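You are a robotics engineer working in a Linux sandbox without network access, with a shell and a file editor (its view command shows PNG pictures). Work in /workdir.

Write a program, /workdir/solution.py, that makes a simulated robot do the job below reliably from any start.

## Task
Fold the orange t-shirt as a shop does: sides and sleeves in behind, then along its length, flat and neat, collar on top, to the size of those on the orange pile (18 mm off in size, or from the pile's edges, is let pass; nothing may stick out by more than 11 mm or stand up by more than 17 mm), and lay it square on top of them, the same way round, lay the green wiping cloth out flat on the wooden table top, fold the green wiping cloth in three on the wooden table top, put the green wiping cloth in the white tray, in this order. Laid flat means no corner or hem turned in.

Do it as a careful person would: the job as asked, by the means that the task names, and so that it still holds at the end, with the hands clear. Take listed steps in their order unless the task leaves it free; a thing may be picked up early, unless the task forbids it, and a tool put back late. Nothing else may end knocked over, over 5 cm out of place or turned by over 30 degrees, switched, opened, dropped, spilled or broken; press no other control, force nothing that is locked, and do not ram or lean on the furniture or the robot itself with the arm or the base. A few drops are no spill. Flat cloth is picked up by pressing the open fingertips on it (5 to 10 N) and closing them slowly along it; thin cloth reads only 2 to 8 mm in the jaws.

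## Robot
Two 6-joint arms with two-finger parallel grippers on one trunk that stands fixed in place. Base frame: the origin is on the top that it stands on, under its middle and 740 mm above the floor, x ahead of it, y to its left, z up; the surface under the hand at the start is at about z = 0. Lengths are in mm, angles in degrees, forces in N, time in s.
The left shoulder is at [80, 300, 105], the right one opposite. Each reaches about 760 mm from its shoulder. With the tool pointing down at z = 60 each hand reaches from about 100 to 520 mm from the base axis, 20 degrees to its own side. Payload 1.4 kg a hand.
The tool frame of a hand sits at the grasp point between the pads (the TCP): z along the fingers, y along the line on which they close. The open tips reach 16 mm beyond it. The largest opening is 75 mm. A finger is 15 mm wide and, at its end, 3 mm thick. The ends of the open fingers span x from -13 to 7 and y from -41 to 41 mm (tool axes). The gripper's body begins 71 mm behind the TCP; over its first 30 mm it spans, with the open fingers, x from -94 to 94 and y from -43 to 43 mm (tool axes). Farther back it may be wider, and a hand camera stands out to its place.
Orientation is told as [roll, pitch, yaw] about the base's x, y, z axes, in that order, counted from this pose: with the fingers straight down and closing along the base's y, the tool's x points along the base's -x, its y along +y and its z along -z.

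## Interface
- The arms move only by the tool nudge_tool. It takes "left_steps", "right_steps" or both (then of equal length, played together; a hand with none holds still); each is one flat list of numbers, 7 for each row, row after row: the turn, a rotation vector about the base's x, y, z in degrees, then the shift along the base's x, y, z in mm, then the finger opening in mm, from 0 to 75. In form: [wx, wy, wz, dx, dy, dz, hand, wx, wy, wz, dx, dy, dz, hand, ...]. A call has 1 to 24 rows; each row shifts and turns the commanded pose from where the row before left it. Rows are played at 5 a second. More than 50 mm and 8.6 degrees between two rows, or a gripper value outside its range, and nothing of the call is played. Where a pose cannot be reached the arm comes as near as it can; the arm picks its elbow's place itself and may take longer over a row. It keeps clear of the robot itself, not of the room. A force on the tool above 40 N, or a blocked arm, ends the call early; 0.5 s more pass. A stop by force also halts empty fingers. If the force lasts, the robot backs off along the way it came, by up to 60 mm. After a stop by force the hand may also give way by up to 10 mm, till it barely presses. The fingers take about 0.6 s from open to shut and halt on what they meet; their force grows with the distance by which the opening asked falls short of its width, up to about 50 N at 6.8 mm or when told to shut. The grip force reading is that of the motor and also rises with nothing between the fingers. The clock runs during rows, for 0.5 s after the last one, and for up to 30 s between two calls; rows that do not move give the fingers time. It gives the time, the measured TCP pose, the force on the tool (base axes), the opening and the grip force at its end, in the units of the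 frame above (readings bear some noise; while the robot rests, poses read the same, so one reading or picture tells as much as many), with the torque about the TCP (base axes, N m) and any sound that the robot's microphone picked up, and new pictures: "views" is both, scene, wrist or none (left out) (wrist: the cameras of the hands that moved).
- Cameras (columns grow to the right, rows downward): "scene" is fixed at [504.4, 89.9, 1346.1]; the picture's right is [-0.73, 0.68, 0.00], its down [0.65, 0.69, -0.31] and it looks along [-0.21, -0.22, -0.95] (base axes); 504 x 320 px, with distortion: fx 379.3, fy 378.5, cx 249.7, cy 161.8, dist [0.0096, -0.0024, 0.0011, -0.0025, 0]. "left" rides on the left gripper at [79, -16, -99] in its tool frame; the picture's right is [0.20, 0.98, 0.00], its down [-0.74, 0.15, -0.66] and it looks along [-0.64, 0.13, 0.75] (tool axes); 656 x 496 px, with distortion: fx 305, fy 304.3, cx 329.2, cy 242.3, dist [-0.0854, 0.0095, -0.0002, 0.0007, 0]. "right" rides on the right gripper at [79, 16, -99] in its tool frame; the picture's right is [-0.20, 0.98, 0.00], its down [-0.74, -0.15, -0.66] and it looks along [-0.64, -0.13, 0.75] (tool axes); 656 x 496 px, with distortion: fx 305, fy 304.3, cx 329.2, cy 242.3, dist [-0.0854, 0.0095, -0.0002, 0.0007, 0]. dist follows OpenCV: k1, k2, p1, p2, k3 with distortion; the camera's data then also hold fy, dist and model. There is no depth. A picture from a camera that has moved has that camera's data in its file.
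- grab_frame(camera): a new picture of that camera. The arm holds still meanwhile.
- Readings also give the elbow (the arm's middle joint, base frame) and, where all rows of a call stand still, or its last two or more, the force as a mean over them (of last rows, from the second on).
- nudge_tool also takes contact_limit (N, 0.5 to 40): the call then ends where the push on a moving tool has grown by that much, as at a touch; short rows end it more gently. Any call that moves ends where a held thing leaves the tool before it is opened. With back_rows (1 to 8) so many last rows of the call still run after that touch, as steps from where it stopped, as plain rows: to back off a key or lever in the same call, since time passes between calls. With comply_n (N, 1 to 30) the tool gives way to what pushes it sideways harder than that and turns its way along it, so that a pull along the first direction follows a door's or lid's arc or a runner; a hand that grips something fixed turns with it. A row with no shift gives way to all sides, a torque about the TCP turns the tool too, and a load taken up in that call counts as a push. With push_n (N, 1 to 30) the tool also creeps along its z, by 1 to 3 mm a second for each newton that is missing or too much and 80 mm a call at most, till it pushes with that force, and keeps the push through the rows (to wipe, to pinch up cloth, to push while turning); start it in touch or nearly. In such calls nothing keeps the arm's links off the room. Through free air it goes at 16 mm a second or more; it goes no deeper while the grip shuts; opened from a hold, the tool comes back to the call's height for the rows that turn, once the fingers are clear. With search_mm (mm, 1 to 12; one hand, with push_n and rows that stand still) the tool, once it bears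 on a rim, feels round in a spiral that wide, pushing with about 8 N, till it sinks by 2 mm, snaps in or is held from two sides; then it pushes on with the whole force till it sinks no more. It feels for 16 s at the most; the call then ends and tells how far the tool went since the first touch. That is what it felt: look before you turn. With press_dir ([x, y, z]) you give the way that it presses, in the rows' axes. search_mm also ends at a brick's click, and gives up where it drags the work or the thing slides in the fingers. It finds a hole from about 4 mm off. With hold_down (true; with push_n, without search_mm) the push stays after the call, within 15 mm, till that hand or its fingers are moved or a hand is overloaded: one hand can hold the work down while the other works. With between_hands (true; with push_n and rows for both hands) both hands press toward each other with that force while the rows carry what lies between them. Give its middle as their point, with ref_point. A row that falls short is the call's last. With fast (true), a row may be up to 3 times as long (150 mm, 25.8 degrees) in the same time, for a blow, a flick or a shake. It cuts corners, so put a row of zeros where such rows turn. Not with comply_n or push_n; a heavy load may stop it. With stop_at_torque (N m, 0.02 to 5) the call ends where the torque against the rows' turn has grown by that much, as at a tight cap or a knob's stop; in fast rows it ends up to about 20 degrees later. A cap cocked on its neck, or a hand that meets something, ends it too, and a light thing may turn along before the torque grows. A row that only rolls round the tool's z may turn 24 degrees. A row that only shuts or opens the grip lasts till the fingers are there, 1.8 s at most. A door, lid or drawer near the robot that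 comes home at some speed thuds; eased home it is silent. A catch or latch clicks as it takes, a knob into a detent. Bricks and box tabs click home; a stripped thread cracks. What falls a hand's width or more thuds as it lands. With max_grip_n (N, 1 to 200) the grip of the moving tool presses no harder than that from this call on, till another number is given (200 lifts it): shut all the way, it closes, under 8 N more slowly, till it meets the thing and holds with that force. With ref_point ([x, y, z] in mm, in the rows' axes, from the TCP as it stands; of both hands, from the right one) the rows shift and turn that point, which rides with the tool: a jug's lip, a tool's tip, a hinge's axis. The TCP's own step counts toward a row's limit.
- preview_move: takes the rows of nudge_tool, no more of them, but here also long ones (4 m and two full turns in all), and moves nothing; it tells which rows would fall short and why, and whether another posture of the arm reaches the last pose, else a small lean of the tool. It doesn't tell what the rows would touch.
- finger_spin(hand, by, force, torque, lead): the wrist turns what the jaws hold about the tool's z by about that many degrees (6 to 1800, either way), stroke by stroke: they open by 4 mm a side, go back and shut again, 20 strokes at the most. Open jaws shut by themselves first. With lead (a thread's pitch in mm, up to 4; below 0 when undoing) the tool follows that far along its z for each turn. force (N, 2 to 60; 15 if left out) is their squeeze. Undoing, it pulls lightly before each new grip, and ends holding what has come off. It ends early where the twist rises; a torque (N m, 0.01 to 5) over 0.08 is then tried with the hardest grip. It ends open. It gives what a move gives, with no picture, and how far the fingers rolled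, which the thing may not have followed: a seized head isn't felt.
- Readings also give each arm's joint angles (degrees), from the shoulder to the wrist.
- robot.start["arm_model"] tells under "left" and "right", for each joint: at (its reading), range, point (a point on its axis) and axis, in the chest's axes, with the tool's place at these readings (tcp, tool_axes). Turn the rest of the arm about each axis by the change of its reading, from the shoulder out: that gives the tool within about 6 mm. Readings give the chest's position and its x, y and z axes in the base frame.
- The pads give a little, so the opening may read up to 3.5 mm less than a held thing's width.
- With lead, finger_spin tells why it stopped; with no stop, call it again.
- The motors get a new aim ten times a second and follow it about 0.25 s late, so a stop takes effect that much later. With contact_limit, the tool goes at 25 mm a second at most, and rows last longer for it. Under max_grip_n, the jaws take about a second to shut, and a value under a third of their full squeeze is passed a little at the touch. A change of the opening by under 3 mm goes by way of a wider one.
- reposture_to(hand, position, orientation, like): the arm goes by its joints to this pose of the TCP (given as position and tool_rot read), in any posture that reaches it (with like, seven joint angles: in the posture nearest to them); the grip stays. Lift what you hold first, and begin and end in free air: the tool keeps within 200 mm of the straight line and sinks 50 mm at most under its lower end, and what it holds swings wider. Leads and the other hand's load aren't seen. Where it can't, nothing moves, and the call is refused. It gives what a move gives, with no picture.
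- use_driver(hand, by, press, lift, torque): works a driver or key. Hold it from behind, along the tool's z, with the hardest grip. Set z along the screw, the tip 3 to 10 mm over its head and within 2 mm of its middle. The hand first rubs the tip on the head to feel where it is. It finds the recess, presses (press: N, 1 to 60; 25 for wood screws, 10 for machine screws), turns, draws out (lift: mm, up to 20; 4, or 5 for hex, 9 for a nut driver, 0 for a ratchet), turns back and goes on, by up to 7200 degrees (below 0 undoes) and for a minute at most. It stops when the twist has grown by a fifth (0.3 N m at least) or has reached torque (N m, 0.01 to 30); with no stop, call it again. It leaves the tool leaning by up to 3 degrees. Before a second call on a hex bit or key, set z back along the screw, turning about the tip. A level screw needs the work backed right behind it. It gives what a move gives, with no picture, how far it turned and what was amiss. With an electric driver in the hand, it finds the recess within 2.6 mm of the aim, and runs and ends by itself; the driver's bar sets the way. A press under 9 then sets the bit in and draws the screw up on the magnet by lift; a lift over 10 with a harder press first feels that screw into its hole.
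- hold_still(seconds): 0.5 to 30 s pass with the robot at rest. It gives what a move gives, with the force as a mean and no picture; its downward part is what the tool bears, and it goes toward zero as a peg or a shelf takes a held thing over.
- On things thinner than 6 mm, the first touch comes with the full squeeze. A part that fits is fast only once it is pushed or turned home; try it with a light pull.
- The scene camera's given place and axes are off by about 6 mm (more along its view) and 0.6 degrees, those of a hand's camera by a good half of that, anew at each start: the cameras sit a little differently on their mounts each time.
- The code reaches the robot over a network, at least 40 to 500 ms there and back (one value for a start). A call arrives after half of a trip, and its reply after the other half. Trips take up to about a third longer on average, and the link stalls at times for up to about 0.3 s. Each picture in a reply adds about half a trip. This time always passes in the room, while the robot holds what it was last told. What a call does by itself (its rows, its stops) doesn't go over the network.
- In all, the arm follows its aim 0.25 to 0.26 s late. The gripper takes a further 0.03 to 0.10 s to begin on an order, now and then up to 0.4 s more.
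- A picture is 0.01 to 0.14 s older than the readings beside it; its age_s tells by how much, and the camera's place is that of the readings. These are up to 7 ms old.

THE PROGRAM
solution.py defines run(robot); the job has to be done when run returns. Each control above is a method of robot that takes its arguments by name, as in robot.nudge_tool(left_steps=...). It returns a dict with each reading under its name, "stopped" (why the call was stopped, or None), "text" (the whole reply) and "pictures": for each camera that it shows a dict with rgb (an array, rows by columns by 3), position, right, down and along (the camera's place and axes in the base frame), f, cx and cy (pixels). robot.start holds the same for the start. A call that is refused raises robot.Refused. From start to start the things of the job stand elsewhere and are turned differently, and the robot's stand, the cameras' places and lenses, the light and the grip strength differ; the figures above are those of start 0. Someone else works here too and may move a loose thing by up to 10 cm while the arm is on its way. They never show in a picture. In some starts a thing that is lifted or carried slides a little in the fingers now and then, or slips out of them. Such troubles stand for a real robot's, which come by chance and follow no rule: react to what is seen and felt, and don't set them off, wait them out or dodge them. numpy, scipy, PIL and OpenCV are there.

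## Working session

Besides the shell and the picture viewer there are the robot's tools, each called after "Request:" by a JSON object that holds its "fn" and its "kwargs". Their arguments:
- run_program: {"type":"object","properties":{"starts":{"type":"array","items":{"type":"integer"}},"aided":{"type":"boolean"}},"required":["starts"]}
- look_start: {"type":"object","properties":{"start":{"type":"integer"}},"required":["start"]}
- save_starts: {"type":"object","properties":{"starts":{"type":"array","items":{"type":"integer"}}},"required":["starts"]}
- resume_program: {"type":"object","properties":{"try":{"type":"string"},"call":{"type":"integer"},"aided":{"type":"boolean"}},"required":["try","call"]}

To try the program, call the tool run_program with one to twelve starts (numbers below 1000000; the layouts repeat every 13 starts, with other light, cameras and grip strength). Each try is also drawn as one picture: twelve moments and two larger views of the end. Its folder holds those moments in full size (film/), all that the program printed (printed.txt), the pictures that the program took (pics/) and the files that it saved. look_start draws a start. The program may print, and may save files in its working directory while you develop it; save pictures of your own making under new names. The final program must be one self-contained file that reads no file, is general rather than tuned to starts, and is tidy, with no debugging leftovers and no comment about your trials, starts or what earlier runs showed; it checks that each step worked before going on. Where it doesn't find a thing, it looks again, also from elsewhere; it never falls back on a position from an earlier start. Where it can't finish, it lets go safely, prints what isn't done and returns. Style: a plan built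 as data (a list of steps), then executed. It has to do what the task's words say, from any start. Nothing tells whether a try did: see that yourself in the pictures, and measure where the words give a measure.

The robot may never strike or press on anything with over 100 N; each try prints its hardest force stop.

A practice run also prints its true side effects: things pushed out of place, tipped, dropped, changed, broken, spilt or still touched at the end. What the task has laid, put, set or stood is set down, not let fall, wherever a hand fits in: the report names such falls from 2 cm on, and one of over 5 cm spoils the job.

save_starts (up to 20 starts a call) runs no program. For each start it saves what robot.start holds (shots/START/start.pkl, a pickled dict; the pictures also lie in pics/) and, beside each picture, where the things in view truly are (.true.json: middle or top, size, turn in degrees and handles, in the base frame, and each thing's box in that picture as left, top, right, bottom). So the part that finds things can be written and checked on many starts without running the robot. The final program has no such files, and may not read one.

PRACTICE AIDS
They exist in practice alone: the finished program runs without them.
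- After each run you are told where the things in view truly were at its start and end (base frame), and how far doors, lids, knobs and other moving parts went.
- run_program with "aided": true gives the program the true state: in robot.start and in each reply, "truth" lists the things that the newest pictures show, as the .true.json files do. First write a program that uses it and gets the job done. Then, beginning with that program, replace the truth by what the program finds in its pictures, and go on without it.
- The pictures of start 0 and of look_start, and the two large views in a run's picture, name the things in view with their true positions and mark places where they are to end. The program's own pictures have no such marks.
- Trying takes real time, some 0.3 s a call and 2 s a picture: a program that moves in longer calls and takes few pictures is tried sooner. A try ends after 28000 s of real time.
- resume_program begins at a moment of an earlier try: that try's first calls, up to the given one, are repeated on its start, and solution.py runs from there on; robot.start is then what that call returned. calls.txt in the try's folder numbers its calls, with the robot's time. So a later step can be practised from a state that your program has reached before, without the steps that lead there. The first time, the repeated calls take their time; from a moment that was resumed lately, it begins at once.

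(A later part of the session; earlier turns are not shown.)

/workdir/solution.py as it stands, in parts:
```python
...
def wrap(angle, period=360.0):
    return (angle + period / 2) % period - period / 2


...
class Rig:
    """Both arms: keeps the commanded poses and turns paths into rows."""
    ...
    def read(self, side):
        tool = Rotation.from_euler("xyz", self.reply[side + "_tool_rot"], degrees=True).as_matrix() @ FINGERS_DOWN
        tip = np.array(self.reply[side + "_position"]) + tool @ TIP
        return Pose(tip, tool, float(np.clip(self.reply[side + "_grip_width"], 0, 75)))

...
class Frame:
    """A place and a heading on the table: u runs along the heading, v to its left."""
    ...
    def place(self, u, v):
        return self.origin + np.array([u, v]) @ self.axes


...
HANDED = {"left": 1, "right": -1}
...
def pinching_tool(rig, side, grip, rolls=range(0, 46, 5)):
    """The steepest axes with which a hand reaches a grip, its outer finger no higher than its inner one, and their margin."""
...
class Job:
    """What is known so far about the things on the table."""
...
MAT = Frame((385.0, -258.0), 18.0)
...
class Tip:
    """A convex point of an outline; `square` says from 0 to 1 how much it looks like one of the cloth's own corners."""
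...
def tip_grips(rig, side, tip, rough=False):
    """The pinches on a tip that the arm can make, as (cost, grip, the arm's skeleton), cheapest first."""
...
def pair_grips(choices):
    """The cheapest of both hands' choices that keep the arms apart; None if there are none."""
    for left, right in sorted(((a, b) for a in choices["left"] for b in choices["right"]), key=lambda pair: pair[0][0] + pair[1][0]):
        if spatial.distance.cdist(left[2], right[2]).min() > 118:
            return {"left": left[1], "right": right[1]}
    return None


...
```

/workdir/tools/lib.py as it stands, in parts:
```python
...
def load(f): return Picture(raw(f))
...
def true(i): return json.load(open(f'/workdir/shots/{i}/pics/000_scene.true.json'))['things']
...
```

```bash
cd /workdir; cat src/g_green.py
```

```text
# --------------------------------------------------------- the green cloth

CLOTH_LONG, CLOTH_SHORT = 378.0, 247.0
CLOTH_AREA = CLOTH_LONG * CLOTH_SHORT
MAT = Frame((385.0, -258.0), 18.0)
TRAY_OUTLINE = ((90, 155), (-90, 155))
G = dict(inset=18.0, bite=24.0, outside=24.0, force=7.0, thickness=4.0, drop=20.0, back=0.0, tilt=0.0, opening=40.0, slide=0.0,
         spin=0.5, roll=45.0, fold_drop=18.0)


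class Tip:
    """A convex point of an outline; `square` says from 0 to 1 how much it looks like one of the cloth's own corners."""

    def __init__(self, xy, normal, angle=90.0, square=1.0):
        self.xy, self.normal, self.angle, self.square = xy, normal, angle, square


def tips_of(patch):
    ring = ndimage.gaussian_filter1d(patch.outline, 1.2, axis=0, mode="wrap")
    run = np.r_[0, np.cumsum(np.linalg.norm(np.diff(ring, axis=0), axis=1))]

    def at(offset):
        return np.column_stack([np.interp(run + offset, run, ring[:, k], period=run[-1] + 2) for k in (0, 1)])

    def angle(a, b):
        return np.degrees(np.arccos(np.clip((a * b).sum(1) / np.linalg.norm(a, axis=1) / np.linalg.norm(b, axis=1), -1, 1)))

    near, wide = angle(at(22) - ring, at(-22) - ring), angle(at(50) - at(10), at(-50) - at(-10))
    sharp = np.where(patch.distance((at(22) + at(-22)) / 2) < 0, near, 180)
    middle = (at(40) + at(-40)) / 2
    tips = []
    for k in np.nonzero((sharp < 145) & (sharp == ndimage.minimum_filter1d(sharp, 25, mode="wrap")))[0]:
        square = math.exp(-(max(wide[k] - 92, 0) / 20) ** 2 - (max(85 - wide[k], 0) / 50) ** 2 - (max(near[k] - 106, 0) / 10) ** 2)
        tips.append(Tip(ring[k], heading_of(ring[k] - middle[k]), near[k], square))
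    return tips


def green_in(rig, picture):
    report(rig, picture, "green wiping cloth", 4)  #dev
    found = picture.patches("green", 3.0, 4000)
    check(found, "the green cloth is not in sight")
    log("green", found[0].centre, found[0].area, [(t.xy.round().tolist(), round(t.angle), round(t.square, 2)) for t in tips_of(found[0])])  #dev
    return found[0]


def find_green(rig, job):
    """Looks at the green cloth with the right arm swung away from it."""
    def aside():
        return job.green_at is None or job.green_at[1] < -470

    for _ in range(2):
        was_aside = aside()
        rig.park({**PARKED, "right": 35.0} if was_aside else PARKED)
        cloth = green_in(rig, rig.look("scene"))
        job.green_at = cloth.centre
        if aside() == was_aside:
            break
    return cloth


def tip_grips(rig, side, tip, rough=False):
    """The pinches on a tip that the arm can make, as (cost, grip, the arm's skeleton), cheapest first."""
    arm, found = rig.arms[side], []
    inset, bite, outside = (20, 28, 24) if rough else (G["inset"], G["bite"], G["outside"])
    start = tip.xy - inset * along(tip.normal)
    radial = arm.outward(start)
    for heading in radial + np.arange(-112.5, 113, 7.5):
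        skew = wrap(heading + 90 - tip.normal, 180)
        grip = Grip(start, tip.normal + skew, bite, wrap(heading), at_tip(tip.xy, tip.normal, inset), outside, G["thickness"] + 2 * rough)
        jaws = rig.offsets.to_arm(side, grip.jaws)
        if abs(skew) > 50 or np.linalg.norm(jaws - arm.base[:2]) < 140 + 50 * max(math.cos(math.radians(heading - radial)), 0):
            continue
        tool, room = pinching_tool(rig, side, grip, [0])
        if room > 5:
            cost = abs(skew) + 0.9 * math.degrees(math.acos(min(-tool[2, 2], 1))) + 0.1 * abs(heading - radial)
            found.append((cost, grip, rig.skeleton(side, Pose(at_height(jaws, 20), tool))))
    return sorted(found, key=lambda choice: choice[0])


def pair_grips(choices):
    """The cheapest of both hands' choices that keep the arms apart; None if there are none."""
    for left, right in sorted(((a, b) for a in choices["left"] for b in choices["right"]), key=lambda pair: pair[0][0] + pair[1][0]):
        if spatial.distance.cdist(left[2], right[2]).min() > 118:
            return {"left": left[1], "right": right[1]}
    return None


def edge_worth(cloth, left, right):
    """How much the line between two tips looks like one free edge of the cloth, which the hands can take from there."""
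    line = Frame(right.xy, heading_of(left.xy - right.xy))
    span, across = np.linalg.norm(left.xy - right.xy), line.local(cloth.outline)[:, 1]
    slant = wrap(line.heading - 90 - MAT.heading)
    edge = min((CLOTH_SHORT, CLOTH_LONG), key=lambda size: abs(span + 15 - size))
    if not (-110 < slant < 85 and -75 < span - edge < 22):
        return -math.inf
    overhang, hollow = min(across.max(), -across.min()), cloth.distance(np.linspace(left.xy, right.xy, 9)[3:]).max()
    return (left.square + right.square + math.exp(-((span - edge + 8) / 35) ** 2) + 1.2 * (edge == CLOTH_SHORT)
            - overhang / 50 - hollow / 50 - abs(slant) / 400)


def best_pair(rig, cloth, held=None):
    """Grips on the two tips that most likely end one free edge; None if no pair is promising. The left hand may hold one."""
    tips = tips_of(cloth)
    lefts = [Tip(held.jaws + 15 * along(held.normal), held.normal, square=0.5)] if held else tips
    pairs = sorted(((edge_worth(cloth, a, b), a, b) for a in lefts for b in tips if a is not b), key=lambda pair: -pair[0])
    for worth, left, right in pairs[:4]:
        if worth > 1.0:
            grips = pair_grips({"left": [(0, held, rig.skeleton("left", rig.aim["left"]))] if held else tip_grips(rig, "left", left, left.square < 0.3),
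                                "right": tip_grips(rig, "right", right, right.square < 0.3)})
            log("pair", left.xy, right.xy, round(worth, 2), bool(grips))  #dev
            if grips:
                return grips
    return None


def lay_by_two(rig, grips, way):
    """Lifts the cloth between both hands, draws it taut, and lays it out along the mat toward its far end (way +1) or near end."""
    starts = {side: rig.aim[side].tip[:2] for side in SIDES}
    across, centre = starts["left"] - starts["right"], (starts["left"] + starts["right"]) / 2
    slant, width = wrap(heading_of(across) - 90 - MAT.heading), np.linalg.norm(across)
    spins = {}
    for side, sign in HANDED.items():
        grip, arm = grips[side], rig.arms[side]
        radial = arm.outward(MAT.place(150 * way, 140 * sign))
        grip.heading = arm.outward(starts[side]) + wrap(grip.heading - arm.outward(starts[side]))
        wish = grip.heading - slant + wrap(MAT.heading + sign * (60 + 15 * sign if way > 0 else 90) - grip.normal + slant)
        spins[side] = np.clip(wish, radial - 85, radial + 85) - grip.heading

    def poses(centre, z, width, share=1.0, tilt=0.0):
        frame, goals = Frame(centre, MAT.heading + slant * (1 - share)), {}
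        for side, sign in HANDED.items():
            tool = held_tool(side, frame.heading, grips[side].heading + spins[side] * share - frame.heading, 10 * share * (tilt == 0))
            tool = turn(at_height(along(frame.heading + 45 * sign - 90), 0), tilt) @ tool
            goals[side] = rig.tilted(side, frame.place(0, sign * width / 2), z, tool, 0)
        return goals

    def follow(rows, speed):
        carry(rig, {side: [row[side] for row in rows] for side in SIDES}, speed=speed)

    def course(width):
        """How far the cloth hangs down from hands that far apart, and where they begin and end to lay it."""
        depth = float(np.interp(width, (245, 285), (CLOTH_LONG - 15, CLOTH_SHORT - 15)))
        ends, left = ((-178, depth - 138), 114) if way > 0 else ((depth - 50, -90), 235)
        return depth, *(rig.offsets.to_arm("right", MAT.place(u, left - width / 2)) for u in ends)

    depth, first, last = course(width)
    follow([poses(centre + (first - centre) * ease(t), 25 + depth * min(1, 1.4 * t) ** 0.8, width, ease(t))
            for t in np.linspace(0, 1, 9)[1:]], 300)
    for _ in range(10):
        width += 14
        follow([poses(course(width)[1], depth + 25, width)], 150)
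        reached = np.linalg.norm(rig.read("left").tip - rig.read("right").tip)
        log("taut", round(width), round(reached))  #dev
        if width - reached > 20 or reached > 420:
            break
    width = reached + 6
    depth, first, last = course(width)
    SEE and snap(rig, "hang"); [wrist(rig, s, "hang") for s in SIDES if SEE]  #dev
    floor = (G["drop"] if way > 0 else 14) + rig.contact("left", last)
    turning = max(floor, 42) if G["back"] and way > 0 else floor
    rows = [poses(first + (last - first) * t, turning + (depth + 12 - turning) * (1 - t), width, tilt=G["tilt"] * t * (way > 0)) for t in np.linspace(0, 1, 11)]
    if G["back"] and way > 0:
        rows.append(poses(last - G["back"] * MAT.axes[0], floor, width - 0.5 * G["back"], tilt=G["tilt"]))
    follow(rows, 240)
    for side, grip in grips.items():
        grip.heading, grip.normal = grip.heading + spins[side], grip.normal + spins[side]
        grip.edge = rig.read(side).tip[:2] + rig.offsets.at(side, last)[0] + grip.bite * along(grip.normal)


def release(rig):
    [wrist(rig, s, "laid") for s in SIDES]  #dev
    let_go(rig, {side: MAT.heading + 45 * sign for side, sign in HANDED.items()}, G["opening"], G["slide"])
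    [wrist(rig, s, "freed") for s in SIDES]  #dev


def trail(rig, cloth, grip):
    """The right hand hangs the cloth from a grip and trails it over the table. Gives the cloth's tail end."""
    pinch(rig, cloth, {"right": grip}, G["force"], sure=False)
    length = math.hypot(CLOTH_LONG, CLOTH_SHORT)
    first, last = np.array([310.0, 20.0]), np.array([330.0, -490.0])
    rig.move({"right": [rig.pose("right", grip.pose.tip[:2], 120, grip.heading, 0)]}, speed=300)
    stop = rig.travel({"right": rig.pose("right", (grip.pose.tip[:2] + [420, -220]) / 2, length - 60, None, 0)})
    stop = stop or rig.travel({"right": rig.pose("right", first, length - 20, None, 0)})
    check(stop is None, stop)
    carry(rig, {"right": [rig.pose("right", first + (last - first) * t, 16 + (length - 36) * (1 - t) ** 1.1, None, 0)
                          for t in np.linspace(0, 1, 9)[1:]]}, speed=300)
    grip.heading = rig.arms["right"].outward(last)
    grip.normal = grip.heading - 90
    kite = green_in(rig, rig.look("scene"))
    head = rig.read("right").tip[:2] + rig.offsets.at("right", last)[0]
    end = kite.outline[np.argmax(np.linalg.norm(kite.outline - head, axis=1))]
    behind = kite.points[np.linalg.norm(kite.points - end, axis=1) < 55].mean(axis=0)
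    log("tail", end, round(np.linalg.norm(end - head)))  #dev
    return kite, head, Tip(end, heading_of(end - behind))


def open_up(rig, cloth):
    """Gets hold of two opposite corners, each the tail end of the trailed cloth, and lays it out hanging from that diagonal."""
    choices = [(tip, *options[0]) for tip in tips_of(cloth) if tip.xy[1] > -700
               for options in [tip_grips(rig, "right", tip, True)] if options]
    check(choices, "no tip of the green cloth is within reach")
    grip = min(choices, key=lambda c: c[0].angle - 0.25 * np.linalg.norm(c[0].xy - cloth.centre) + 0.1 * c[1])[2]
    for enough in (378, 350, 0):
        cloth, head, tail = trail(rig, cloth, grip)
        if np.linalg.norm(tail.xy - head) > enough:
            break
        let_go(rig, {"right": -90})
        options = tip_grips(rig, "right", tail, True)
        check(options, "the green cloth's tail is out of reach")
        grip = options[0][1]
    options = tip_grips(rig, "left", tail, True)
    check(options, "the green cloth's tail is out of reach")
    other = options[0][1]
    pinch(rig, cloth, {"left": other}, G["force"], sure=False)
    lay_by_two(rig, {"left": other, "right": grip}, -1)
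    let_go(rig, {"right": -90}, 40, 10)
    rig.park({"right": PARKED["right"]})
    cloth = green_in(rig, rig.look("scene"))
    grips = best_pair(rig, cloth, other)
    check(grips, "the green cloth shows no corner next to the one in the hand")
    pinch(rig, cloth, {"right": grips["right"]}, G["force"], sure=False)
    lay_by_two(rig, grips, 1)
    release(rig)


def spread(rig, cloth, grips):
    """Hangs the cloth from the two corners of one edge and draws it out flat."""
    pinch(rig, cloth, grips, G["force"], sure=False)
    lay_by_two(rig, grips, 1)
    release(rig)


def draw_out(rig, frame, u, v, stretch=80.0):
    """Unrolls the corner (u, v) from under the cloth by drawing the opposite corner away from it."""
    way = -unit(frame.place(u, v) - frame.origin)
    start = frame.place(-u, -v) - 40 * way
    slide(rig, "right", [start, start + stretch * way])


def rub_out(rig, frame, u, v, inside=95.0, stretch=60.0):
    way = -np.sign([u, v]) @ frame.axes / math.sqrt(2)
    start = frame.place(u, v) + inside * way
    slide(rig, "right", [start, start + stretch * way, start])


def lies_flat(cloth):
    frame, length, width = box_frame(cloth, MAT.heading)
    corners = np.array([frame.place(u * length / 2, v * width / 2) for u in (-1, 1) for v in (-1, 1)])
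    log("flat?", frame.origin, round(frame.heading), round(length), round(width), round(cloth.area / CLOTH_AREA, 3), cloth.distance(corners))  #dev
    return length > width + 60 and cloth.area > 0.95 * length * width and cloth.area > 0.93 * CLOTH_AREA and cloth.distance(corners).max() < 11


def lay_flat(rig, job, rounds=6):
    for _ in range(rounds):
        cloth = find_green(rig, job)
        if cloth.area > 0.8 * CLOTH_AREA and lies_flat(cloth):
            return
        pair = best_pair(rig, cloth) if cloth.area > 0.42 * CLOTH_AREA else None
        try:
            spread(rig, cloth, pair) if pair else open_up(rig, cloth)
            job.green_at = MAT.origin
        except Setback as trouble:
            log("SETBACK", trouble)  #dev
            put_down(rig)
    raise Setback("the green cloth does not lie flat")


def corner_grips(rig, cloth, frame, length, width, way):
    """Grips on the two near corners (way -1) or far corners (way +1) of an oblong."""
    choices = {}
    for side, sign in HANDED.items():
        normal = frame.heading + 90 - 90 * way + 45 * way * sign
        corner = cloth.outline[np.argmin(np.linalg.norm(cloth.outline - frame.place(way * length / 2, sign * width / 2), axis=1))]
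        choices[side] = tip_grips(rig, side, Tip(corner, normal))
    grips = pair_grips(choices)
    check(grips, "the corners of the green cloth are out of reach")
    return grips


def fold_third(rig, job, way):
    """Folds the far third (way +1) over the middle one, or the near third (way -1) over both."""
    cloth = find_green(rig, job)
    frame, length, width = box_frame(cloth, MAT.heading)
    log("cloth", frame.origin, round(frame.heading), round(length), round(width))  #dev
    outward = frame.heading + 90 - 90 * way
    grips = corner_grips(rig, cloth, frame, length, width, way)
    pinch(rig, cloth, grips, G["force"])
    line = frame.place(way * (length / 2 - (length / 3 - 2 if way > 0 else length / 2 - 2)), 0)
    near = MAT.local(frame.place(-length / 2, 0))[0]
    shift = (np.clip(-185 - near, 0, 100) if way > 0 else np.clip(-195 - near, -60, 0)) * frame.axes[0]
    hinge = at_height(along(outward - 90), 0)

    def pose(side, t):
        grip = grips[side]
        flap = (grip.jaws - line) @ along(outward)
        radial = rig.arms[side].outward(line)
        heading = radial + wrap(grip.heading - radial)
        spin = np.clip(heading - 2 * G["spin"] * wrap(grip.normal - outward), radial - 105, radial + 105) - heading
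        tool = turn(hinge, G["roll"] * min(1, 1.5 * ease(t))) @ held_tool(side, frame.heading, heading - frame.heading + spin * ease(t), 10 * t)
        xy = grip.pose.tip[:2] + shift - (2 * flap - 6) * ease(t) * along(outward)
        return rig.tilted(side, xy, rig.contact(side, xy) + 8 + (G["fold_drop"] - 8) * t + 0.7 * flap * math.sin(math.pi * t), tool, 0)

    carry(rig, {side: [pose(side, t) for t in np.linspace(0, 1, 12)] for side in SIDES}, speed=150)
    settle(rig, {side: pose(side, 1) for side in SIDES})
    [wrist(rig, s, "folded") for s in SIDES]  #dev
    let_go(rig, dict.fromkeys(SIDES, outward + 180), 24, 45)
    [wrist(rig, s, "ffreed") for s in SIDES]  #dev


def find_tray(rig, picture):
    tray, xy = Block("white", TRAY_OUTLINE, 0.0, 25.0), TABLE.points()
    white = picture.mapped(picture.score["white"] > 0, 20)
    reach = np.linalg.norm(xy - rig.arms["left"].base[:2], axis=2)
    share = tray.search(white & (xy[..., 0] > 90) & (xy[..., 1] < 440) & (reach < 600), picture.mapped(picture.wood, 20) & ~white, np.arange(-44, 45, 4))
    check(share > 0.35, "the tray is not in sight")
    align(tray, [Sighting(picture, "white")])
    return tray


def into_tray(rig, job):
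    cloth = find_green(rig, job)
    frame, length, width = box_frame(cloth, MAT.heading)
    log("cloth", frame.origin, round(frame.heading), round(length), round(width))  #dev
    tray = find_tray(rig, rig.look("scene"))
    berth = Berth(tray, 4.0, 25, 1, 25, (0.0, -6.0))
    grips = end_grips(cloth, frame, length, 1, 140, 26, outside=10, thickness=5)
    berth.survey(rig, 35, 70)
    pinch(rig, cloth, grips, G["force"])
    hand_over(rig, grips, frame, length, berth, 6, 6, 14)
    let_go(rig, dict.fromkeys(SIDES, berth.block.frame.heading), 26, 14)
```

```bash
cd /workdir; cat src/dev.py src/e12.py
```

```text
# ---- development helpers
import pickle, time, os
from PIL import Image
class Spy:
    def __init__(self, robot):
        self._r=robot; self.start=robot.start; self.Refused=robot.Refused; self.log=[]; self.rig=None; self.t0=time.time(); self.n=0
    def __getattr__(self,name):
        f=getattr(self._r,name)
        def g(**kw):
            t=time.time(); r=f(**kw); self.n+=1
            e={k:v for k,v in r.items() if k not in ('pictures',)}
            e['name']=name; e['kw']=kw; e['wall']=time.time()-t; e['n']=self.n
            e['pictures']={c:{k:v for k,v in p.items() if k!='rgb'} for c,p in r.get('pictures',{}).items()}
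            if self.rig: e['aim']={s:(p.tip.copy(),p.tool.copy(),p.opening) for s,p in self.rig.aim.items()}
            self.log.append(e); pickle.dump(self.log,open('log.pkl','wb'))
            return r
        return g
LOG=open('log.txt','a')
def log(*a): print(*a,file=LOG,flush=True)
def begin(robot):
    np.set_printoptions(precision=1,suppress=True,linewidth=200)
    spy=Spy(robot); rig=Rig(spy); spy.rig=rig
    if robot.start['clock']>0:
        for s in SIDES:
            if robot.start[s+'_gripper_force']>10: rig.aim[s].opening=0.0
    return rig
def show(rig,tag,sides=SIDES):
    out=f"{rig.robot.n:3d} {tag:8s} t={rig.reply['clock']:.1f}"
    for s in sides:
        m=rig.read(s); a=rig.aim[s]
        out+=f" |{s[0]} {m.tip} err{m.tip-a.tip} rot{turn_between(a.tool,m.tool)} F{np.array(rig.reply[s+'_force'])} w{rig.reply[s+'_grip_width']}"
    log(out,rig.reply['stopped'] or '',*[l for l in rig.reply['text'].splitlines() if 'out of reach' in l])
def truth(rig,name='orange t-shirt'):
    for t in rig.reply.get('truth',[]):
        if t['name']==name: return t
TOP=Grid((-50,760),(450,-760)[::-1],1.5)
def snap(rig,tag,cam='scene',z=2):
    c=rig.look(cam)
    save_top(rig,c,tag,z); return c
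def save_top(rig,c,tag,z=2):
    Image.fromarray(TOP.draw(c,c.rgb,z,cv2.INTER_CUBIC)).save(f'top_{rig.robot.n:03d}_{tag}.png')

def which(robot):
    import glob
    p=robot.start['pictures']['scene']['position']
    return int(min(CAMS,key=lambda k:np.linalg.norm(np.array(CAMS[k])-p)))
CAMS={0: [504.4, 89.9, 1346.1], 1: [657.8, 113.0, 1298.2], 2: [538.9, 39.7, 1346.7], 3: [221.1, 33.4, 1367.3], 4: [371.0, 203.2, 1333.9], 5: [231.8, 300.6, 1301.3], 6: [-83.5, 68.6, 1317.0], 7: [182.2, 162.7, 1345.7], 8: [295.8, 113.9, 1351.2], 9: [238.7, -38.4, 1376.9], 10: [242.8, -23.6, 1384.8], 11: [586.4, 89.8, 1326.5], 12: [473.3, -31.8, 1370.1], 13: [461.3, 89.8, 1353.7], 14: [414.0, 115.2, 1352.2], 15: [185.5, 184.8, 1338.6], 16: [258.2, -22.1, 1375.0], 17: [376.7, 205.4, 1329.9], 18: [323.6, 127.8, 1357.2], 19: [261.7, 149.4, 1353.6], 20: [201.1, 102.3, 1362.0], 21: [164.5, 70.5, 1359.2], 22: [216.5, 106.3, 1353.1], 23: [347.6, 185.0, 1341.0], 24: [416.5, 158.6, 1342.9], 25: [482.9, 178.9, 1326.6], 26: [125.7, 239.5, 1317.8], 27: [359.0, 260.8, 1313.8], 28: [257.8, 142.1, 1353.8], 29: [18.8, 227.9, 1297.1], 30: [507.2, 139.2, 1332.9], 31: [293.5, 139.6, 1355.1], 32: [393.2, 206.7, 1331.2], 33: [217.7, 83.1, 1367.0], 34: [246.1, 135.0, 1347.4], 35: [255.8, 132.2, 1347.1], 36: [252.5, 170.5, 1347.2], 37: [257.2, -9.7, 1384.2], 38: [331.2, 185.3, 1342.0], 39: [373.1, 159.1, 1347.9]}

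def wrist(rig,side,tag):
    c=rig.look(side); Image.fromarray(c.rgb).save(f'w_{rig.robot.n:03d}_{tag}.png'); return c
def report(rig,c,name,z):
    save_top(rig,c,'s',z); T=truth(rig,name)
    if T: log('TRUTH',rig.robot.n,rig.reply['clock'],{k:v for k,v in T.items() if k in('centre','top_z','own_corners','neck','lies_open')})
def profile(P,F,us=(40,100,170,250,330,410,465)):
    return [[int(round(side_of(P,F,u,sg))) for u in us] for sg in (1,-1)]
def clearance(p): return (p.tcp+HULL@p.tool.T)[:,2].min()
def dump(rig):
    s='right'; A=rig.pose(s,(420,-250),3,0,60)
    rig.travel({s:A.shifted(30*UP)}); rig.move({s:[rig.pressing(s,A,6),rig.pressing(s,A.shifted(.1*UP,0),6)]},grip_speed=80)
    rig.travel({s:rig.pose(s,(560,-250),380,None,0)}); rig.travel({s:rig.pose(s,(800,-290),230,None,0)}); rig.move({s:[rig.aim[s].shifted(UP,60)]},grip_speed=200)
    rig.travel({s:rig.pose(s,(500,-300),200,None,60)})
def attempt(rig,job,f,tries=2,**kw):
    for k in range(tries):
        log('STEP',f.__name__,kw,'call',rig.robot.n)
        try: return f(rig,job,**kw) or True
        except Setback as e: log('SETBACK',e); put_down(rig)
    return False

def prelearn(rig,job):
    shirt=find_shirt(rig,job,3); ax=shirt_frame(shirt)[0]
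    rig.travel({s:rig.pose(s,cuff_of(shirt,ax,g)[1]+[-30,-30*g],48,0,60) for s,g in HANDED.items()})
    for s in SIDES:
        v=sight(rig,s,'orange'); align(shirt,[v]); learn(rig,s,v)
    rig.park({'left':0})
SEE=True
def corner_errors(rig, frame):
    T=truth(rig,'green wiping cloth')
    if not T: return {(1,1):30,(1,-1):30,(-1,1):0,(-1,-1):0}
    C=np.array(T['own_corners'])[:,:2]; L=frame.local(C); out={}
    for u in (-1,1):
        for v in (-1,1): out[u,v]=C[np.argmin(np.linalg.norm(L-[u*189,v*123.5],axis=1))]
    best=None
    for drop in [(),((1,1),),((1,-1),),((1,1),(1,-1))]:
        keys=[k for k in out if k not in drop]; A=np.array([[k[0]*189,k[1]*123.5] for k in keys]); B=np.array([out[k] for k in keys])
        a,b=A-A.mean(0),B-B.mean(0); h=math.degrees(math.atan2((a[:,0]*b[:,1]-a[:,1]*b[:,0]).sum(),(a*b).sum()))
        if len(keys)==2: h=(h+2*frame.heading)/3
        F=Frame((0,0),h); F=Frame(B.mean(0)-A.mean(0)@F.axes,h); E={k:F.local(out[k])-[k[0]*189,k[1]*123.5] for k in out}
        best=E
        if max(np.linalg.norm(E[k]) for k in keys)<4: break
    log('CORNERS',{k:(-e*k).round().astype(int).tolist() for k,e in best.items()},'top',T['top_z'],'open',T['lies_open'])
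    return {k:np.linalg.norm(e) for k,e in best.items()}

def green_trials(rig,job,n):
    global SEE
    rng=np.random.default_rng(n); SEE=False; cycle=0
    def vary():
        size=[(12,16,16),(15,20,20),(18,24,24)][rng.integers(3)]
        end=[(8,0),(20,0),(34,0),(8,20),(18,20)][rng.integers(5)]
        G.update(inset=size[0],bite=size[1],outside=size[2],drop=end[0],back=end[1],tilt=[0,0,25,-25][rng.integers(4)],opening=[24,50][rng.integers(2)],slide=[0,0,25][rng.integers(3)])
        log('VARIANT',G)
    while rig.reply['clock']<400:
        try:
            cloth=find_green(rig,job); flat=cloth.area>0.85*CLOTH_AREA
            if flat:
                frame,length,width=box_frame(cloth,MAT.heading); flat=length>width+60
            if flat:
                lies_flat(cloth); E=corner_errors(rig,frame); cycle+=1
                for v in (-1,1):
                    if E[1,v]>12:
                        how=rub_out if (cycle+n)%2 else draw_out; log('FIX',how.__name__,v)
                        near=Frame(frame.place(189-length/2,0),frame.heading); how(rig,near,189,123.5*v); job.green_at=MAT.origin
                        cloth=find_green(rig,job); frame,length,width=box_frame(cloth,MAT.heading); lies_flat(cloth); E=corner_errors(rig,frame)
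                if rig.reply['clock']>370: break
                vary(); ways=[1,-1] if max(E[1,1],E[1,-1])<20 and (cycle%3 or max(E[-1,1],E[-1,-1])>20) else [-1,1]; grips=None
                for way in ways:
                    try: grips=corner_grips(rig,cloth,frame,length,width,way); break
                    except Setback as e: log('NO',way,e)
                if grips: log('LAY from',way,{s:round(wrap(g.normal-frame.heading)) for s,g in grips.items()}); spread(rig,cloth,grips); job.green_at=MAT.origin; continue
            vary(); pair=best_pair(rig,cloth) if cloth.area>0.42*CLOTH_AREA else None
            log('LAY','pair' if pair else 'open_up')
            spread(rig,cloth,pair) if pair else open_up(rig,cloth)
            job.green_at=MAT.origin
        except Setback as e:
            log('SETBACK',e); put_down(rig)

def run(robot):
    rig=begin(robot); n=which(robot); job=Job()
    V={1:(dict(),dict(),dict()),
       2:(dict(thickness=0,bite=24),dict(),dict(scoop=30,thickness=9,bite=34)),
       3:(dict(thickness=7,release=(40,10)),dict(),dict(bite=24,thickness=8,roll=30)),
       5:(dict(thickness=5,bite=18,back=24,release=(40,0)),dict(),dict(bite=36,outside=14,thickness=11,release=(45,45))),
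       10:(dict(spin=45,release=(40,20)),dict(),dict(apart=136,drop=22,release=(45,25))),
       7:(dict(spin=90,bite=18,release=(30,40),away=0),dict(),dict(apart=160,drop=6,scoop=38,bite=28,release=(24,40)))}
    W={0:dict(spin=0),4:dict(spin=.5,fold_drop=28),6:dict(spin=1),8:dict(spin=0,fold_drop=28,roll=30),9:dict(spin=1,fold_drop=10),11:dict(spin=.5,roll=55)}
    if n in V:
        a,c,e=V[n]
        for f,kw in [(fold_side,dict(sign=1,drop=15)),(fold_side,dict(sign=-1,drop=22)),(swing_strip,{}),(fold_length,a),(turn_round,c),(stack,e)]:
            if not attempt(rig,job,f,**kw): break
        rig.park(); report(rig,rig.look('scene'),'orange t-shirt',50)
    else:
        G.update(W[n]); prelearn(rig,job); dump(rig); rig.obstacles[job.pile]=68; green_trials(rig,job,n)
        G.update(inset=15,bite=20,outside=20)
        if find_green(rig,job).area>.8*CLOTH_AREA:
            for f,kw in ((fold_third,dict(way=1)),(fold_third,dict(way=-1)),(into_tray,{})):
                if not attempt(rig,job,f,**kw): break
            rig.park({'left':-60,'right':-85}); report(rig,rig.look('scene'),'green wiping cloth',10)
```

```bash
cd /workdir; cat tools/mock.py; tail -40 /tmp/mock/log.txt | cut -c1-260
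```

```text
"""kinematic mock: python3 tools/mock.py START ; cloth states are scripted by step name"""
import sys,os,pickle,json,numpy as np,cv2,time
os.makedirs('/tmp/mock',exist_ok=True); os.chdir('/tmp/mock'); os.system('rm -f /tmp/mock/*')
S={}; exec(open('/workdir/solution.py').read(),S); globals().update({k:v for k,v in S.items() if not k.startswith('__')})
n=int(sys.argv[1]); start=pickle.load(open(f'/workdir/shots/{n}/start.pkl','rb')); TT=json.load(open(f'/workdir/shots/{n}/pics/000_scene.true.json'))['things']
T={t['name']:t for t in sorted(TT,key=lambda t:t.get('centre',[0,0,0])[2])}
HALF=np.array([(3,0),(0,30),(-11,60),(1,82),(11,113),(37,170),(88,257),(106,278),(203,222),(197,184),(484,182)],float)
mir=lambda h:np.vstack([h,h[::-1]*[1,-1]]); put=lambda F,p:F.origin+np.array(p,float)@F.axes
neck=np.array(T['orange t-shirt']['neck'][:2]); F0=Frame(neck,0)
STRIP=np.array([(3,0),(-11,60),(8,100),(484,102)],float); box=lambda a,b:[(-a/2,-b/2),(-a/2,b/2),(a/2,b/2),(a/2,-b/2)]
P=T['folded orange t-shirt']; PF=Frame(P['centre'][:2],P['yaw']-90); W=T['white tray']; WF=Frame(W['centre'][:2],W['yaw'])
gc=np.array(T['green wiping cloth']['centre'][:2])
class World:
    shirt=put(F0,mir(HALF)); green=gc+np.array([(-125,10),(-40,70),(50,60),(85,-35),(20,-105),(-35,-65)]); F=F0; gz=3; sz=3; k=0
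w=World()
def render(cam):
    c=Camera(cam); im=np.zeros(c.rgb.shape,np.uint8); im[:]=(170,140,100)
    def poly(p,z,col,z0=None):
        p=np.vstack([np.linspace(a,b,12) for a,b in zip(p,np.roll(p,-1,0))])
        q=c.project(np.column_stack([p,np.full(len(p),z)]))
        if z0 is not None: q=np.vstack([q,c.project(np.column_stack([p,np.full(len(p),z0)]))])
        q=q[q[:,0]>-5000]
        if len(q)>2:
            q=(q*16).astype(np.int32); cv2.fillPoly(im,[cv2.convexHull(q) if z0 is not None else q],col,shift=4)
    poly(put(WF,box(310,180)),25,(190,188,182),0); poly(put(PF,mir(np.array(PILE_OUTLINE,float))),33,(180,90,35),6)
    if w.shirt is not None: poly(w.shirt,w.sz,(200,112,58))
    poly(w.green,w.gz,(50,110,75)); return dict(cam,rgb=cv2.GaussianBlur(im,(0,0),.7))
class Robot:
    class Refused(Exception): pass
    def __init__(s):
        s.start=start; s.r={k:v for k,v in start.items() if k!='pictures'}; s.r['stopped']=None; s.r['text']=''
        s.arm={d:Arm(d,start) for d in SIDES}; s.tcp={d:np.array(start[d+'_position']) for d in SIDES}; s.w={d:75 for d in SIDES}
        s.R={d:Rotation.from_euler('xyz',start[d+'_tool_rot'],degrees=True).as_matrix()@FINGERS_DOWN for d in SIDES}; s.worst={}
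    def slack(s):
        v=s.tcp['left']+s.R['left']@TIP-s.tcp['right']-s.R['right']@TIP; lim=420 if step[0]=='open_up' and not getattr(w,'bat',0) else 220
        return unit(v)*max(np.linalg.norm(v)-lim,0) if step[0] in('open_up','spread') and max(s.w.values())<1 and s.tcp['right'][2]>150 else 0
    def out(s):
        for d in SIDES:
            tcp=s.tcp[d].copy(); tcp[2]+=max(0,2-(tcp+s.R[d]@TIP)[2])
            s.r[d+'_position']=tcp+(s.slack() if d=='right' else 0); s.r[d+'_tool_rot']=Rotation.from_matrix(s.R[d]@FINGERS_DOWN).as_euler('xyz',degrees=True); s.r[d+'_grip_width']=max(s.w[d],2.5)
        return dict(s.r)
    def nudge_tool(s,left_steps=None,right_steps=None,fast=False,**kw):
        st={d:np.reshape(v,(-1,7)) for d,v in (('left',left_steps),('right',right_steps)) if v}; N=len(next(iter(st.values()))); assert N<=24; msg={}
        was=getattr(s,'pin',False)
        for k in range(N):
            for d,t in st.items():
                r=t[k]; f=3 if fast else 1; assert np.linalg.norm(r[:3])<=8.6*f and np.linalg.norm(r[3:6])<=50*f,(d,k,r)
                s.tcp[d]=s.tcp[d]+r[3:6]; s.R[d]=Rotation.from_rotvec(r[:3],degrees=True).as_matrix()@s.R[d]; s.w[d]=r[6]
                p=Pose(s.tcp[d]+s.R[d]@TIP,s.R[d]); q,m=s.arm[d].solve(p.tip,p.tool)
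                if m<.5 or abs(q[5])>118: msg['limit'+d]=(q.round(),round(m))
                if clearance(p)<12: msg['low'+d]=round(clearance(p))
                pts=p.tcp+HULL@p.tool.T; ins=(np.abs(PF.local(pts[:,:2]))<[125,110]).all(1)
                if ins.any() and pts[ins,2].min()<(72 if w.shirt is None else 45): msg['pile'+d]=round(pts[ins,2].min())
            if pts[:,1].max()>440: msg['wall']=round(pts[:,1].max())
            class G: arms=s.arm
            g=spatial.distance.cdist(*[Rig.skeleton(G,d,Pose(s.tcp[d]+s.R[d]@TIP,s.R[d])) for d in SIDES]).min()
            if g<118: msg['gap']=min(round(g),msg.get('gap',999))
        if msg: S['log']('   !!',msg)
        s.r['clock']+=N*.2+.7
        s.pin=any(v<1 for v in s.w.values()) and (was or (step[0] not in('swing_strip','draw_out','rub_out') and any(s.w[d]<1 and s.tcp[d][2]<25 for d in SIDES)))
        if s.pin: s.held={d:s.tcp[d].copy() for d in SIDES}; script(s,'hold')
        elif was: script(s,'free')
        if step[0] in('swing_strip','draw_out','rub_out') and N>8 and not fast: script(s,'free')
        return s.out()
    def reposture_to(s,**kw): return s.out()
    def grab_frame(s,camera):
        cam=dict(start['pictures'][camera]); r=s.out()
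        if camera in SIDES:
            g=1 if camera=='right' else -1; R=s.R[camera]
            cam['position']=r[camera+'_position']+R@[79,16*g,-99]; cam['right']=R@[-0.2028*g,0.9792,0]; cam['down']=R@[-0.7390,-0.1531*g,-0.6561]; cam['along']=R@[-0.6425,-0.1331*g,0.7547]
        r['pictures']={camera:render(cam)}; return r
step=['']
for name in ('fold_side','swing_strip','fold_length','turn_round','draw_near','stack','open_up','spread','draw_out','rub_out','dump','fold_third','into_tray'):
    def wrapf(f):
        def g(*a,**k): step[0]=f.__name__; step[1:]=[a,k]; S['log']('>>',f.__name__); return f(*a,**k)
        g.__name__=f.__name__; return g
    if name in S: S[name]=wrapf(S[name])
def script(r,ev):
    st=step[0]; job=step[1][1] if len(step)>1 and len(step[1])>1 else None
    if st=='fold_side' and ev=='hold' and r.tcp['right'][2]>25:
        w.shirt=put(F0,np.vstack([STRIP,(HALF if step[2].get('sign',1)>0 else STRIP)[::-1]*[1,-1]]))
    if st=='open_up' and ev=='hold' and r.w['left']>1 and r.tcp['right'][1]<-440 and r.tcp['right'][0]>300 and r.tcp['right'][2]<40:
        w.green=np.array([(330,-490),(270,-290),(320,-150 if w.k==0 else -80),(390,-270)]); w.k+=1
    if st=='open_up' and ev=='hold' and r.w['left']<1 and r.w['right']>1: w.bat=1; w.green=put(MAT,[(-90,250),(117,115),(58,25),(117,-65),(-90,-200)])
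    if ev!='free' or (st=='swing_strip' and r.w['right']>1): return
    if st=='swing_strip' and not hasattr(w,'sw'):
        w.sw=1; G=S['strip_goal'](step[1][0],job,495,203); w.F=Frame(G.place(11,0),G.heading); w.k=0; w.shirt=put(w.F,mir(STRIP)); w.sz=9
    if st=='fold_length': w.shirt=put(Frame(w.F.place(365,0),w.F.heading),box(244,212)); w.sz=13
    if st=='turn_round': w.shirt=put(Frame((462,min(-172,P['centre'][1]-297)),step[2].get('final',384)-7),box(244,212))
    if st=='draw_near': w.shirt=put(Frame((385,min(-190,P['centre'][1]-310)),9),box(244,212))
    if st=='dump': w.shirt=None
    if st=='stack': w.shirt=put(PF,box(244,212)); w.sz=54
    if st=='open_up' and r.tcp['left'][1]<100: w.green=put(MAT,[(-138,-123),(-138,123),(200,123),(240,70),(240,-123)])
    if st=='spread':
        w.m=getattr(w,'m',0)+1
        w.green=put(Frame(MAT.place(51,0),18),box(375,245))
    if st=='draw_out': w.green=w.green+([-50,-62] if step[1][3]>0 else [-77,21])
    if st=='fold_third':
        w.j=getattr(w,'j',0)+1; w.green=put(Frame(MAT.place(-55,0),18),box(252,245)) if w.j==1 else put(Frame(MAT.place(0,0),18),box(128,245))
    if st=='into_tray': w.green=put(WF,box(245,128))
r=Robot(); t=time.process_time(); S['run'](r); print('clock',r.r['clock'],'cpu',time.process_time()-t)
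   !! {'gap': 69}
221 press    t=338.6 |l [ 106.2 -213.8    2. ] err[-0.  -0.  16.6] rot[-0.  0. -0.] F[-0.5 -0.2  0.3] w48.00000000000001 |r [ 172.  -439.3    2. ] err[-0.   0.   2.9] rot[-0. -0. -0.] F[-0.4 -0.2  0. ] w48.0 
   !! {'gap': 68}
222 shut     t=340.9 |l [ 122.4 -223.4    2. ] err[ 0.  -0.  30.3] rot[-0. -0. -0.] F[-0.5 -0.2  0.3] w2.5 |r [ 190.  -432.4    2. ] err[-0.   0.   7.6] rot[-0. -0. -0.] F[-0.4 -0.2  0. ] w2.5 
   !! {'gap': 62}
223 held     t=342.0 |l [ 127.8 -247.6   15.1] err[ 0. -0. -0.] rot[-0. -0. -0.] F[-0.5 -0.2  0.3] w2.5 |r [ 197.7 -431.9   10.6] err[0. 0. 0.] rot[ 0. -0. -0.] F[-0.4 -0.2  0. ] w2.5 
   !! {'gap': 66}
224 carry    t=346.3 |l [ 179.5 -203.2  388. ] err[ 0. -0.  0.] rot[-0. -0. -0.] F[-0.5 -0.2  0.3] w2.5 |r [ 260.5 -389.   408.5] err[-0.  0.  0.] rot[-0. -0.  0.] F[-0.4 -0.2  0. ] w2.5 
225 carry    t=347.2 |l [ 179.5 -203.1  388. ] err[ 0. -0. -0.] rot[-0. -0. -0.] F[-0.5 -0.2  0.3] w2.5 |r [ 244.7 -404.   388. ] err[-0.  0.  0.] rot[-0. -0.  0.] F[-0.4 -0.2  0. ] w2.5 
taut 211 211
226 carry    t=348.1 |l [ 179.5 -203.1  388. ] err[ 0. -0.  0.] rot[-0. -0. -0.] F[-0.5 -0.2  0.3] w2.5 |r [ 247.5 -412.3  388. ] err[-1.6  4.9  0. ] rot[-0.  0.  0.] F[-0.4 -0.2  0. ] w2.5 
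taut 225 220
227 carry    t=349.0 |l [ 179.5 -203.1  388. ] err[ 0. -0. -0.] rot[-0. -0. -0.] F[-0.5 -0.2  0.3] w2.5 |r [ 247.5 -412.3  388. ] err[-5.9 18.3  0. ] rot[-0.  0.  0.] F[-0.4 -0.2  0. ] w2.5 
taut 239 220
228 carry    t=349.9 |l [ 179.5 -203.   388. ] err[ 0. -0. -0.] rot[-0. -0. -0.] F[-0.5 -0.2  0.3] w2.5 |r [ 247.5 -412.2  388. ] err[-10.3  31.6   0. ] rot[-0.  0.  0.] F[-0.4 -0.2  0. ] w2.5 
taut 253 220
229 carry    t=354.8 |l [562.8 -79.4  23.2] err[ 0. -0. -0.] rot[-0. -0. -0.] F[-0.5 -0.2  0.3] w2.5 |r [ 632.6 -294.4   18.8] err[0. 0. 0.] rot[ 0. -0.  0.] F[-0.4 -0.2  0. ] w2.5 
232 free     t=357.1 |l [565.5 -74.1  78.2] err[ 0. -0. -0.] rot[-0. -0. -0.] F[-0.5 -0.2  0.3] w50.0 |r [ 638.  -297.1   73.8] err[0. 0. 0.] rot[ 0. -0.  0.] F[-0.4 -0.2  0. ] w50.0 
green [ 432.8 -242.5] 92624.0 [([574.0, -71.0], 98, 1.0), ([220.0, -184.0], 101, 1.0), ([294.0, -414.0], 107, 0.99), ([647.0, -300.0], 96, 1.0)]
flat? [ 432.7 -242.6] 18 379 244 0.992 [4.  2.8 2.  1.8]
FIX rub_out -1
>> rub_out
green [ 432.8 -242.5] 92624.0 [([574.0, -71.0], 98, 1.0), ([220.0, -184.0], 101, 1.0), ([294.0, -414.0], 107, 0.99), ([647.0, -300.0], 96, 1.0)]
flat? [ 432.7 -242.6] 18 379 244 0.992 [4.  2.8 2.  1.8]
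FIX rub_out 1
>> rub_out
green [ 432.8 -242.5] 92624.0 [([574.0, -71.0], 98, 1.0), ([220.0, -184.0], 101, 1.0), ([294.0, -414.0], 107, 0.99), ([647.0, -300.0], 96, 1.0)]
flat? [ 432.7 -242.6] 18 379 244 0.992 [4.  2.8 2.  1.8]
green [ 432.8 -242.5] 92624.0 [([574.0, -71.0], 98, 1.0), ([220.0, -184.0], 101, 1.0), ([294.0, -414.0], 107, 0.99), ([647.0, -300.0], 96, 1.0)]
STEP fold_third {'way': 1} call 245
>> fold_third
green [ 432.8 -242.5] 92624.0 [([574.0, -71.0], 98, 1.0), ([220.0, -184.0], 101, 1.0), ([294.0, -414.0], 107, 0.99), ([647.0, -300.0], 96, 1.0)]
cloth [ 432.7 -242.6] 18 379 244
SETBACK the corners of the green cloth are out of reach
248 free     t=380.2 |r [  77.6 -535.    75. ] err[-0.  0.  0.] rot[-0. -0. -0.] F[-0.4 -0.2  0. ] w22.0 
STEP fold_third {'way': 1} call 248
>> fold_third
green [ 432.8 -242.5] 92624.0 [([574.0, -71.0], 98, 1.0), ([220.0, -184.0], 101, 1.0), ([294.0, -414.0], 107, 0.99), ([647.0, -300.0], 96, 1.0)]
cloth [ 432.7 -242.6] 18 379 244
SETBACK the corners of the green cloth are out of reach
```

```bash
cd /workdir; cat > /tmp/reach.py <<'E'
import sys,pickle,json,numpy as np,os
os.makedirs('/tmp/r',exist_ok=True); os.chdir('/tmp/r')
S={}; exec(open('/workdir/solution.py').read(),S); globals().update({k:v for k,v in S.items() if not k.startswith('__')})
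for n in (0,3,4,8,9,11):
    start=pickle.load(open(f'/workdir/shots/{n}/start.pkl','rb')); TT=json.load(open(f'/workdir/shots/{n}/pics/000_scene.true.json'))['things']
    P=[t for t in TT if t['name']=='folded orange t-shirt'][0]
    class R: pass
    R.start=start; rig=Rig(R); job=Job(); job.pile.pose=np.array([*P['centre'][:2],wrap(P['yaw']-90)]); rig.obstacles[job.pile]=68
    for du,dv in ((-30,0),(-16,0),(0,0),(20,0),(-16,-25),(-16,25)):
        F=Frame(MAT.place(du,dv),18); out=[]
        for way in (1,-1):
            ch={s:tip_grips(rig,s,Tip(F.place(way*186,g*121),18+90-90*way+45*way*g)) for s,g in HANDED.items()}
            g=pair_grips(ch)
            out.append(([len(c) for c in ch.values()],g and {s[0]:(round(x.heading),round(wrap(x.normal-18)),round(math.degrees(math.acos(-pinching_tool(rig,s,x,[0])[0][2,2])))) for s,x in g.items()}))
        print(n,du,dv,out)
E
python3 /tmp/reach.py
```

```text
0 -30 0 [([4, 9], {'l': (-29, 43, 36), 'r': (58, -50, 27)}), ([9, 13], {'l': (-117, 135, 24), 'r': (-29, -137, 0)})]
0 -16 0 [([3, 7], {'l': (-28, 44, 36), 'r': (59, -49, 30)}), ([9, 13], {'l': (-115, 137, 24), 'r': (-26, -134, 0)})]Traceback (most recent call last):
  File "/tmp/reach.py", line 14, in <module>
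    out.append(([len(c) for c in ch.values()],g and {s[0]:(round(x.heading),round(wrap(x.normal-18)),round(math.degrees(math.acos(-pinching_tool(rig,s,x,[0])[0][2,2])))) for s,x in g.items()}))
                                                                                                                        ~~~~~~~~~^^^^^^^^^^^^^^^^^^^^^^^^^^^^^^^^^^^^^
ValueError: math domain error
```

```bash
cd /workdir; sed -i 's/math.acos(-pinching_tool(rig,s,x,\[0\])\[0\]\[2,2\])/math.acos(min(1,-pinching_tool(rig,s,x,[0])[0][2,2]))/' /tmp/reach.py; python3 /tmp/reach.py
```

```text
0 -30 0 [([4, 9], {'l': (-29, 43, 36), 'r': (58, -50, 27)}), ([9, 13], {'l': (-117, 135, 24), 'r': (-29, -137, 0)})]
0 -16 0 [([3, 7], {'l': (-28, 44, 36), 'r': (59, -49, 30)}), ([9, 13], {'l': (-115, 137, 24), 'r': (-26, -134, 0)})]
0 0 0 [([1, 7], {'l': (-34, 38, 36), 'r': (59, -49, 36)}), ([10, 14], {'l': (-114, 138, 24), 'r': (-31, -139, 0)})]
0 20 0 [([0, 6], None), ([9, 13], {'l': (-119, 133, 27), 'r': (-27, -135, 0)})]
0 -16 -25 [([0, 6], None), ([8, 14], {'l': (-115, 137, 33), 'r': (-30, -138, 0)})]
0 -16 25 [([4, 7], {'l': (-26, 46, 33), 'r': (61, -47, 27)}), ([11, 13], {'l': (-116, 136, 18), 'r': (-29, -137, 0)})]
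3 -30 0 [([0, 9], None), ([9, 13], {'l': (-117, 135, 24), 'r': (-29, -137, 0)})]
3 -16 0 [([0, 7], None), ([9, 13], {'l': (-115, 137, 24), 'r': (-26, -134, 0)})]
3 0 0 [([0, 7], None), ([10, 14], {'l': (-114, 138, 24), 'r': (-31, -139, 0)})]
3 20 0 [([0, 6], None), ([9, 13], {'l': (-119, 133, 27), 'r': (-27, -135, 0)})]
3 -16 -25 [([0, 6], None), ([8, 14], {'l': (-115, 137, 33), 'r': (-30, -138, 0)})]
3 -16 25 [([0, 7], None), ([11, 13], {'l': (-116, 136, 18), 'r': (-29, -137, 0)})]
4 -30 0 [([5, 9], {'l': (-29, 43, 36), 'r': (58, -50, 27)}), ([9, 13], {'l': (-117, 135, 24), 'r': (-29, -137, 0)})]
4 -16 0 [([3, 7], {'l': (-28, 44, 36), 'r': (59, -49, 30)}), ([9, 13], {'l': (-115, 137, 24), 'r': (-26, -134, 0)})]
4 0 0 [([1, 7], {'l': (-34, 38, 36), 'r': (59, -49, 36)}), ([10, 14], {'l': (-114, 138, 24), 'r': (-31, -139, 0)})]
4 20 0 [([0, 6], None), ([9, 13], {'l': (-119, 133, 27), 'r': (-27, -135, 0)})]
4 -16 -25 [([0, 6], None), ([8, 14], {'l': (-115, 137, 33), 'r': (-30, -138, 0)})]
4 -16 25 [([5, 7], {'l': (-26, 46, 33), 'r': (61, -47, 27)}), ([11, 13], {'l': (-116, 136, 18), 'r': (-29, -137, 0)})]
8 -30 0 [([8, 9], {'l': (-29, 43, 36), 'r': (58, -50, 27)}), ([9, 13], {'l': (-117, 135, 27), 'r': (-29, -137, 0)})]
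8 -16 0 [([6, 7], {'l': (-28, 44, 36), 'r': (59, -49, 30)}), ([9, 13], {'l': (-115, 137, 24), 'r': (-26, -134, 0)})]
8 0 0 [([5, 7], {'l': (-34, 38, 36), 'r': (59, -49, 36)}), ([10, 14], {'l': (-114, 138, 24), 'r': (-31, -139, 0)})]
8 20 0 [([2, 6], {'l': (-47, 25, 36), 'r': (52, -56, 36)}), ([9, 13], {'l': (-119, 133, 27), 'r': (-27, -135, 0)})]
8 -16 -25 [([0, 6], None), ([8, 14], {'l': (-115, 137, 33), 'r': (-30, -138, 0)})]
8 -16 25 [([9, 7], {'l': (-26, 46, 33), 'r': (61, -47, 27)}), ([11, 13], {'l': (-116, 136, 18), 'r': (-29, -137, 0)})]
9 -30 0 [([3, 9], {'l': (-29, 43, 36), 'r': (58, -50, 27)}), ([9, 13], {'l': (-117, 135, 24), 'r': (-29, -137, 0)})]
9 -16 0 [([1, 7], {'l': (-28, 44, 36), 'r': (59, -49, 30)}), ([9, 13], {'l': (-115, 137, 24), 'r': (-26, -134, 0)})]
9 0 0 [([0, 7], None), ([10, 14], {'l': (-114, 138, 24), 'r': (-31, -139, 0)})]
9 20 0 [([0, 6], None), ([9, 13], {'l': (-119, 133, 27), 'r': (-27, -135, 0)})]
9 -16 -25 [([0, 6], None), ([8, 14], {'l': (-115, 137, 33), 'r': (-30, -138, 0)})]
9 -16 25 [([2, 7], {'l': (-19, 53, 33), 'r': (61, -47, 27)}), ([11, 13], {'l': (-116, 136, 18), 'r': (-29, -137, 0)})]
11 -30 0 [([4, 9], {'l': (-29, 43, 36), 'r': (58, -50, 27)}), ([9, 13], {'l': (-117, 135, 24), 'r': (-29, -137, 0)})]
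11 -16 0 [([2, 7], {'l': (-28, 44, 36), 'r': (59, -49, 30)}), ([9, 13], {'l': (-115, 137, 24), 'r': (-26, -134, 0)})]
11 0 0 [([1, 7], {'l': (-34, 38, 36), 'r': (59, -49, 36)}), ([10, 14], {'l': (-114, 138, 24), 'r': (-31, -139, 0)})]
11 20 0 [([0, 6], None), ([9, 13], {'l': (-119, 133, 27), 'r': (-27, -135, 0)})]
11 -16 -25 [([0, 6], None), ([8, 14], {'l': (-115, 137, 33), 'r': (-30, -138, 0)})]
11 -16 25 [([5, 7], {'l': (-26, 46, 33), 'r': (61, -47, 27)}), ([11, 13], {'l': (-116, 136, 18), 'r': (-29, -137, 0)})]
```

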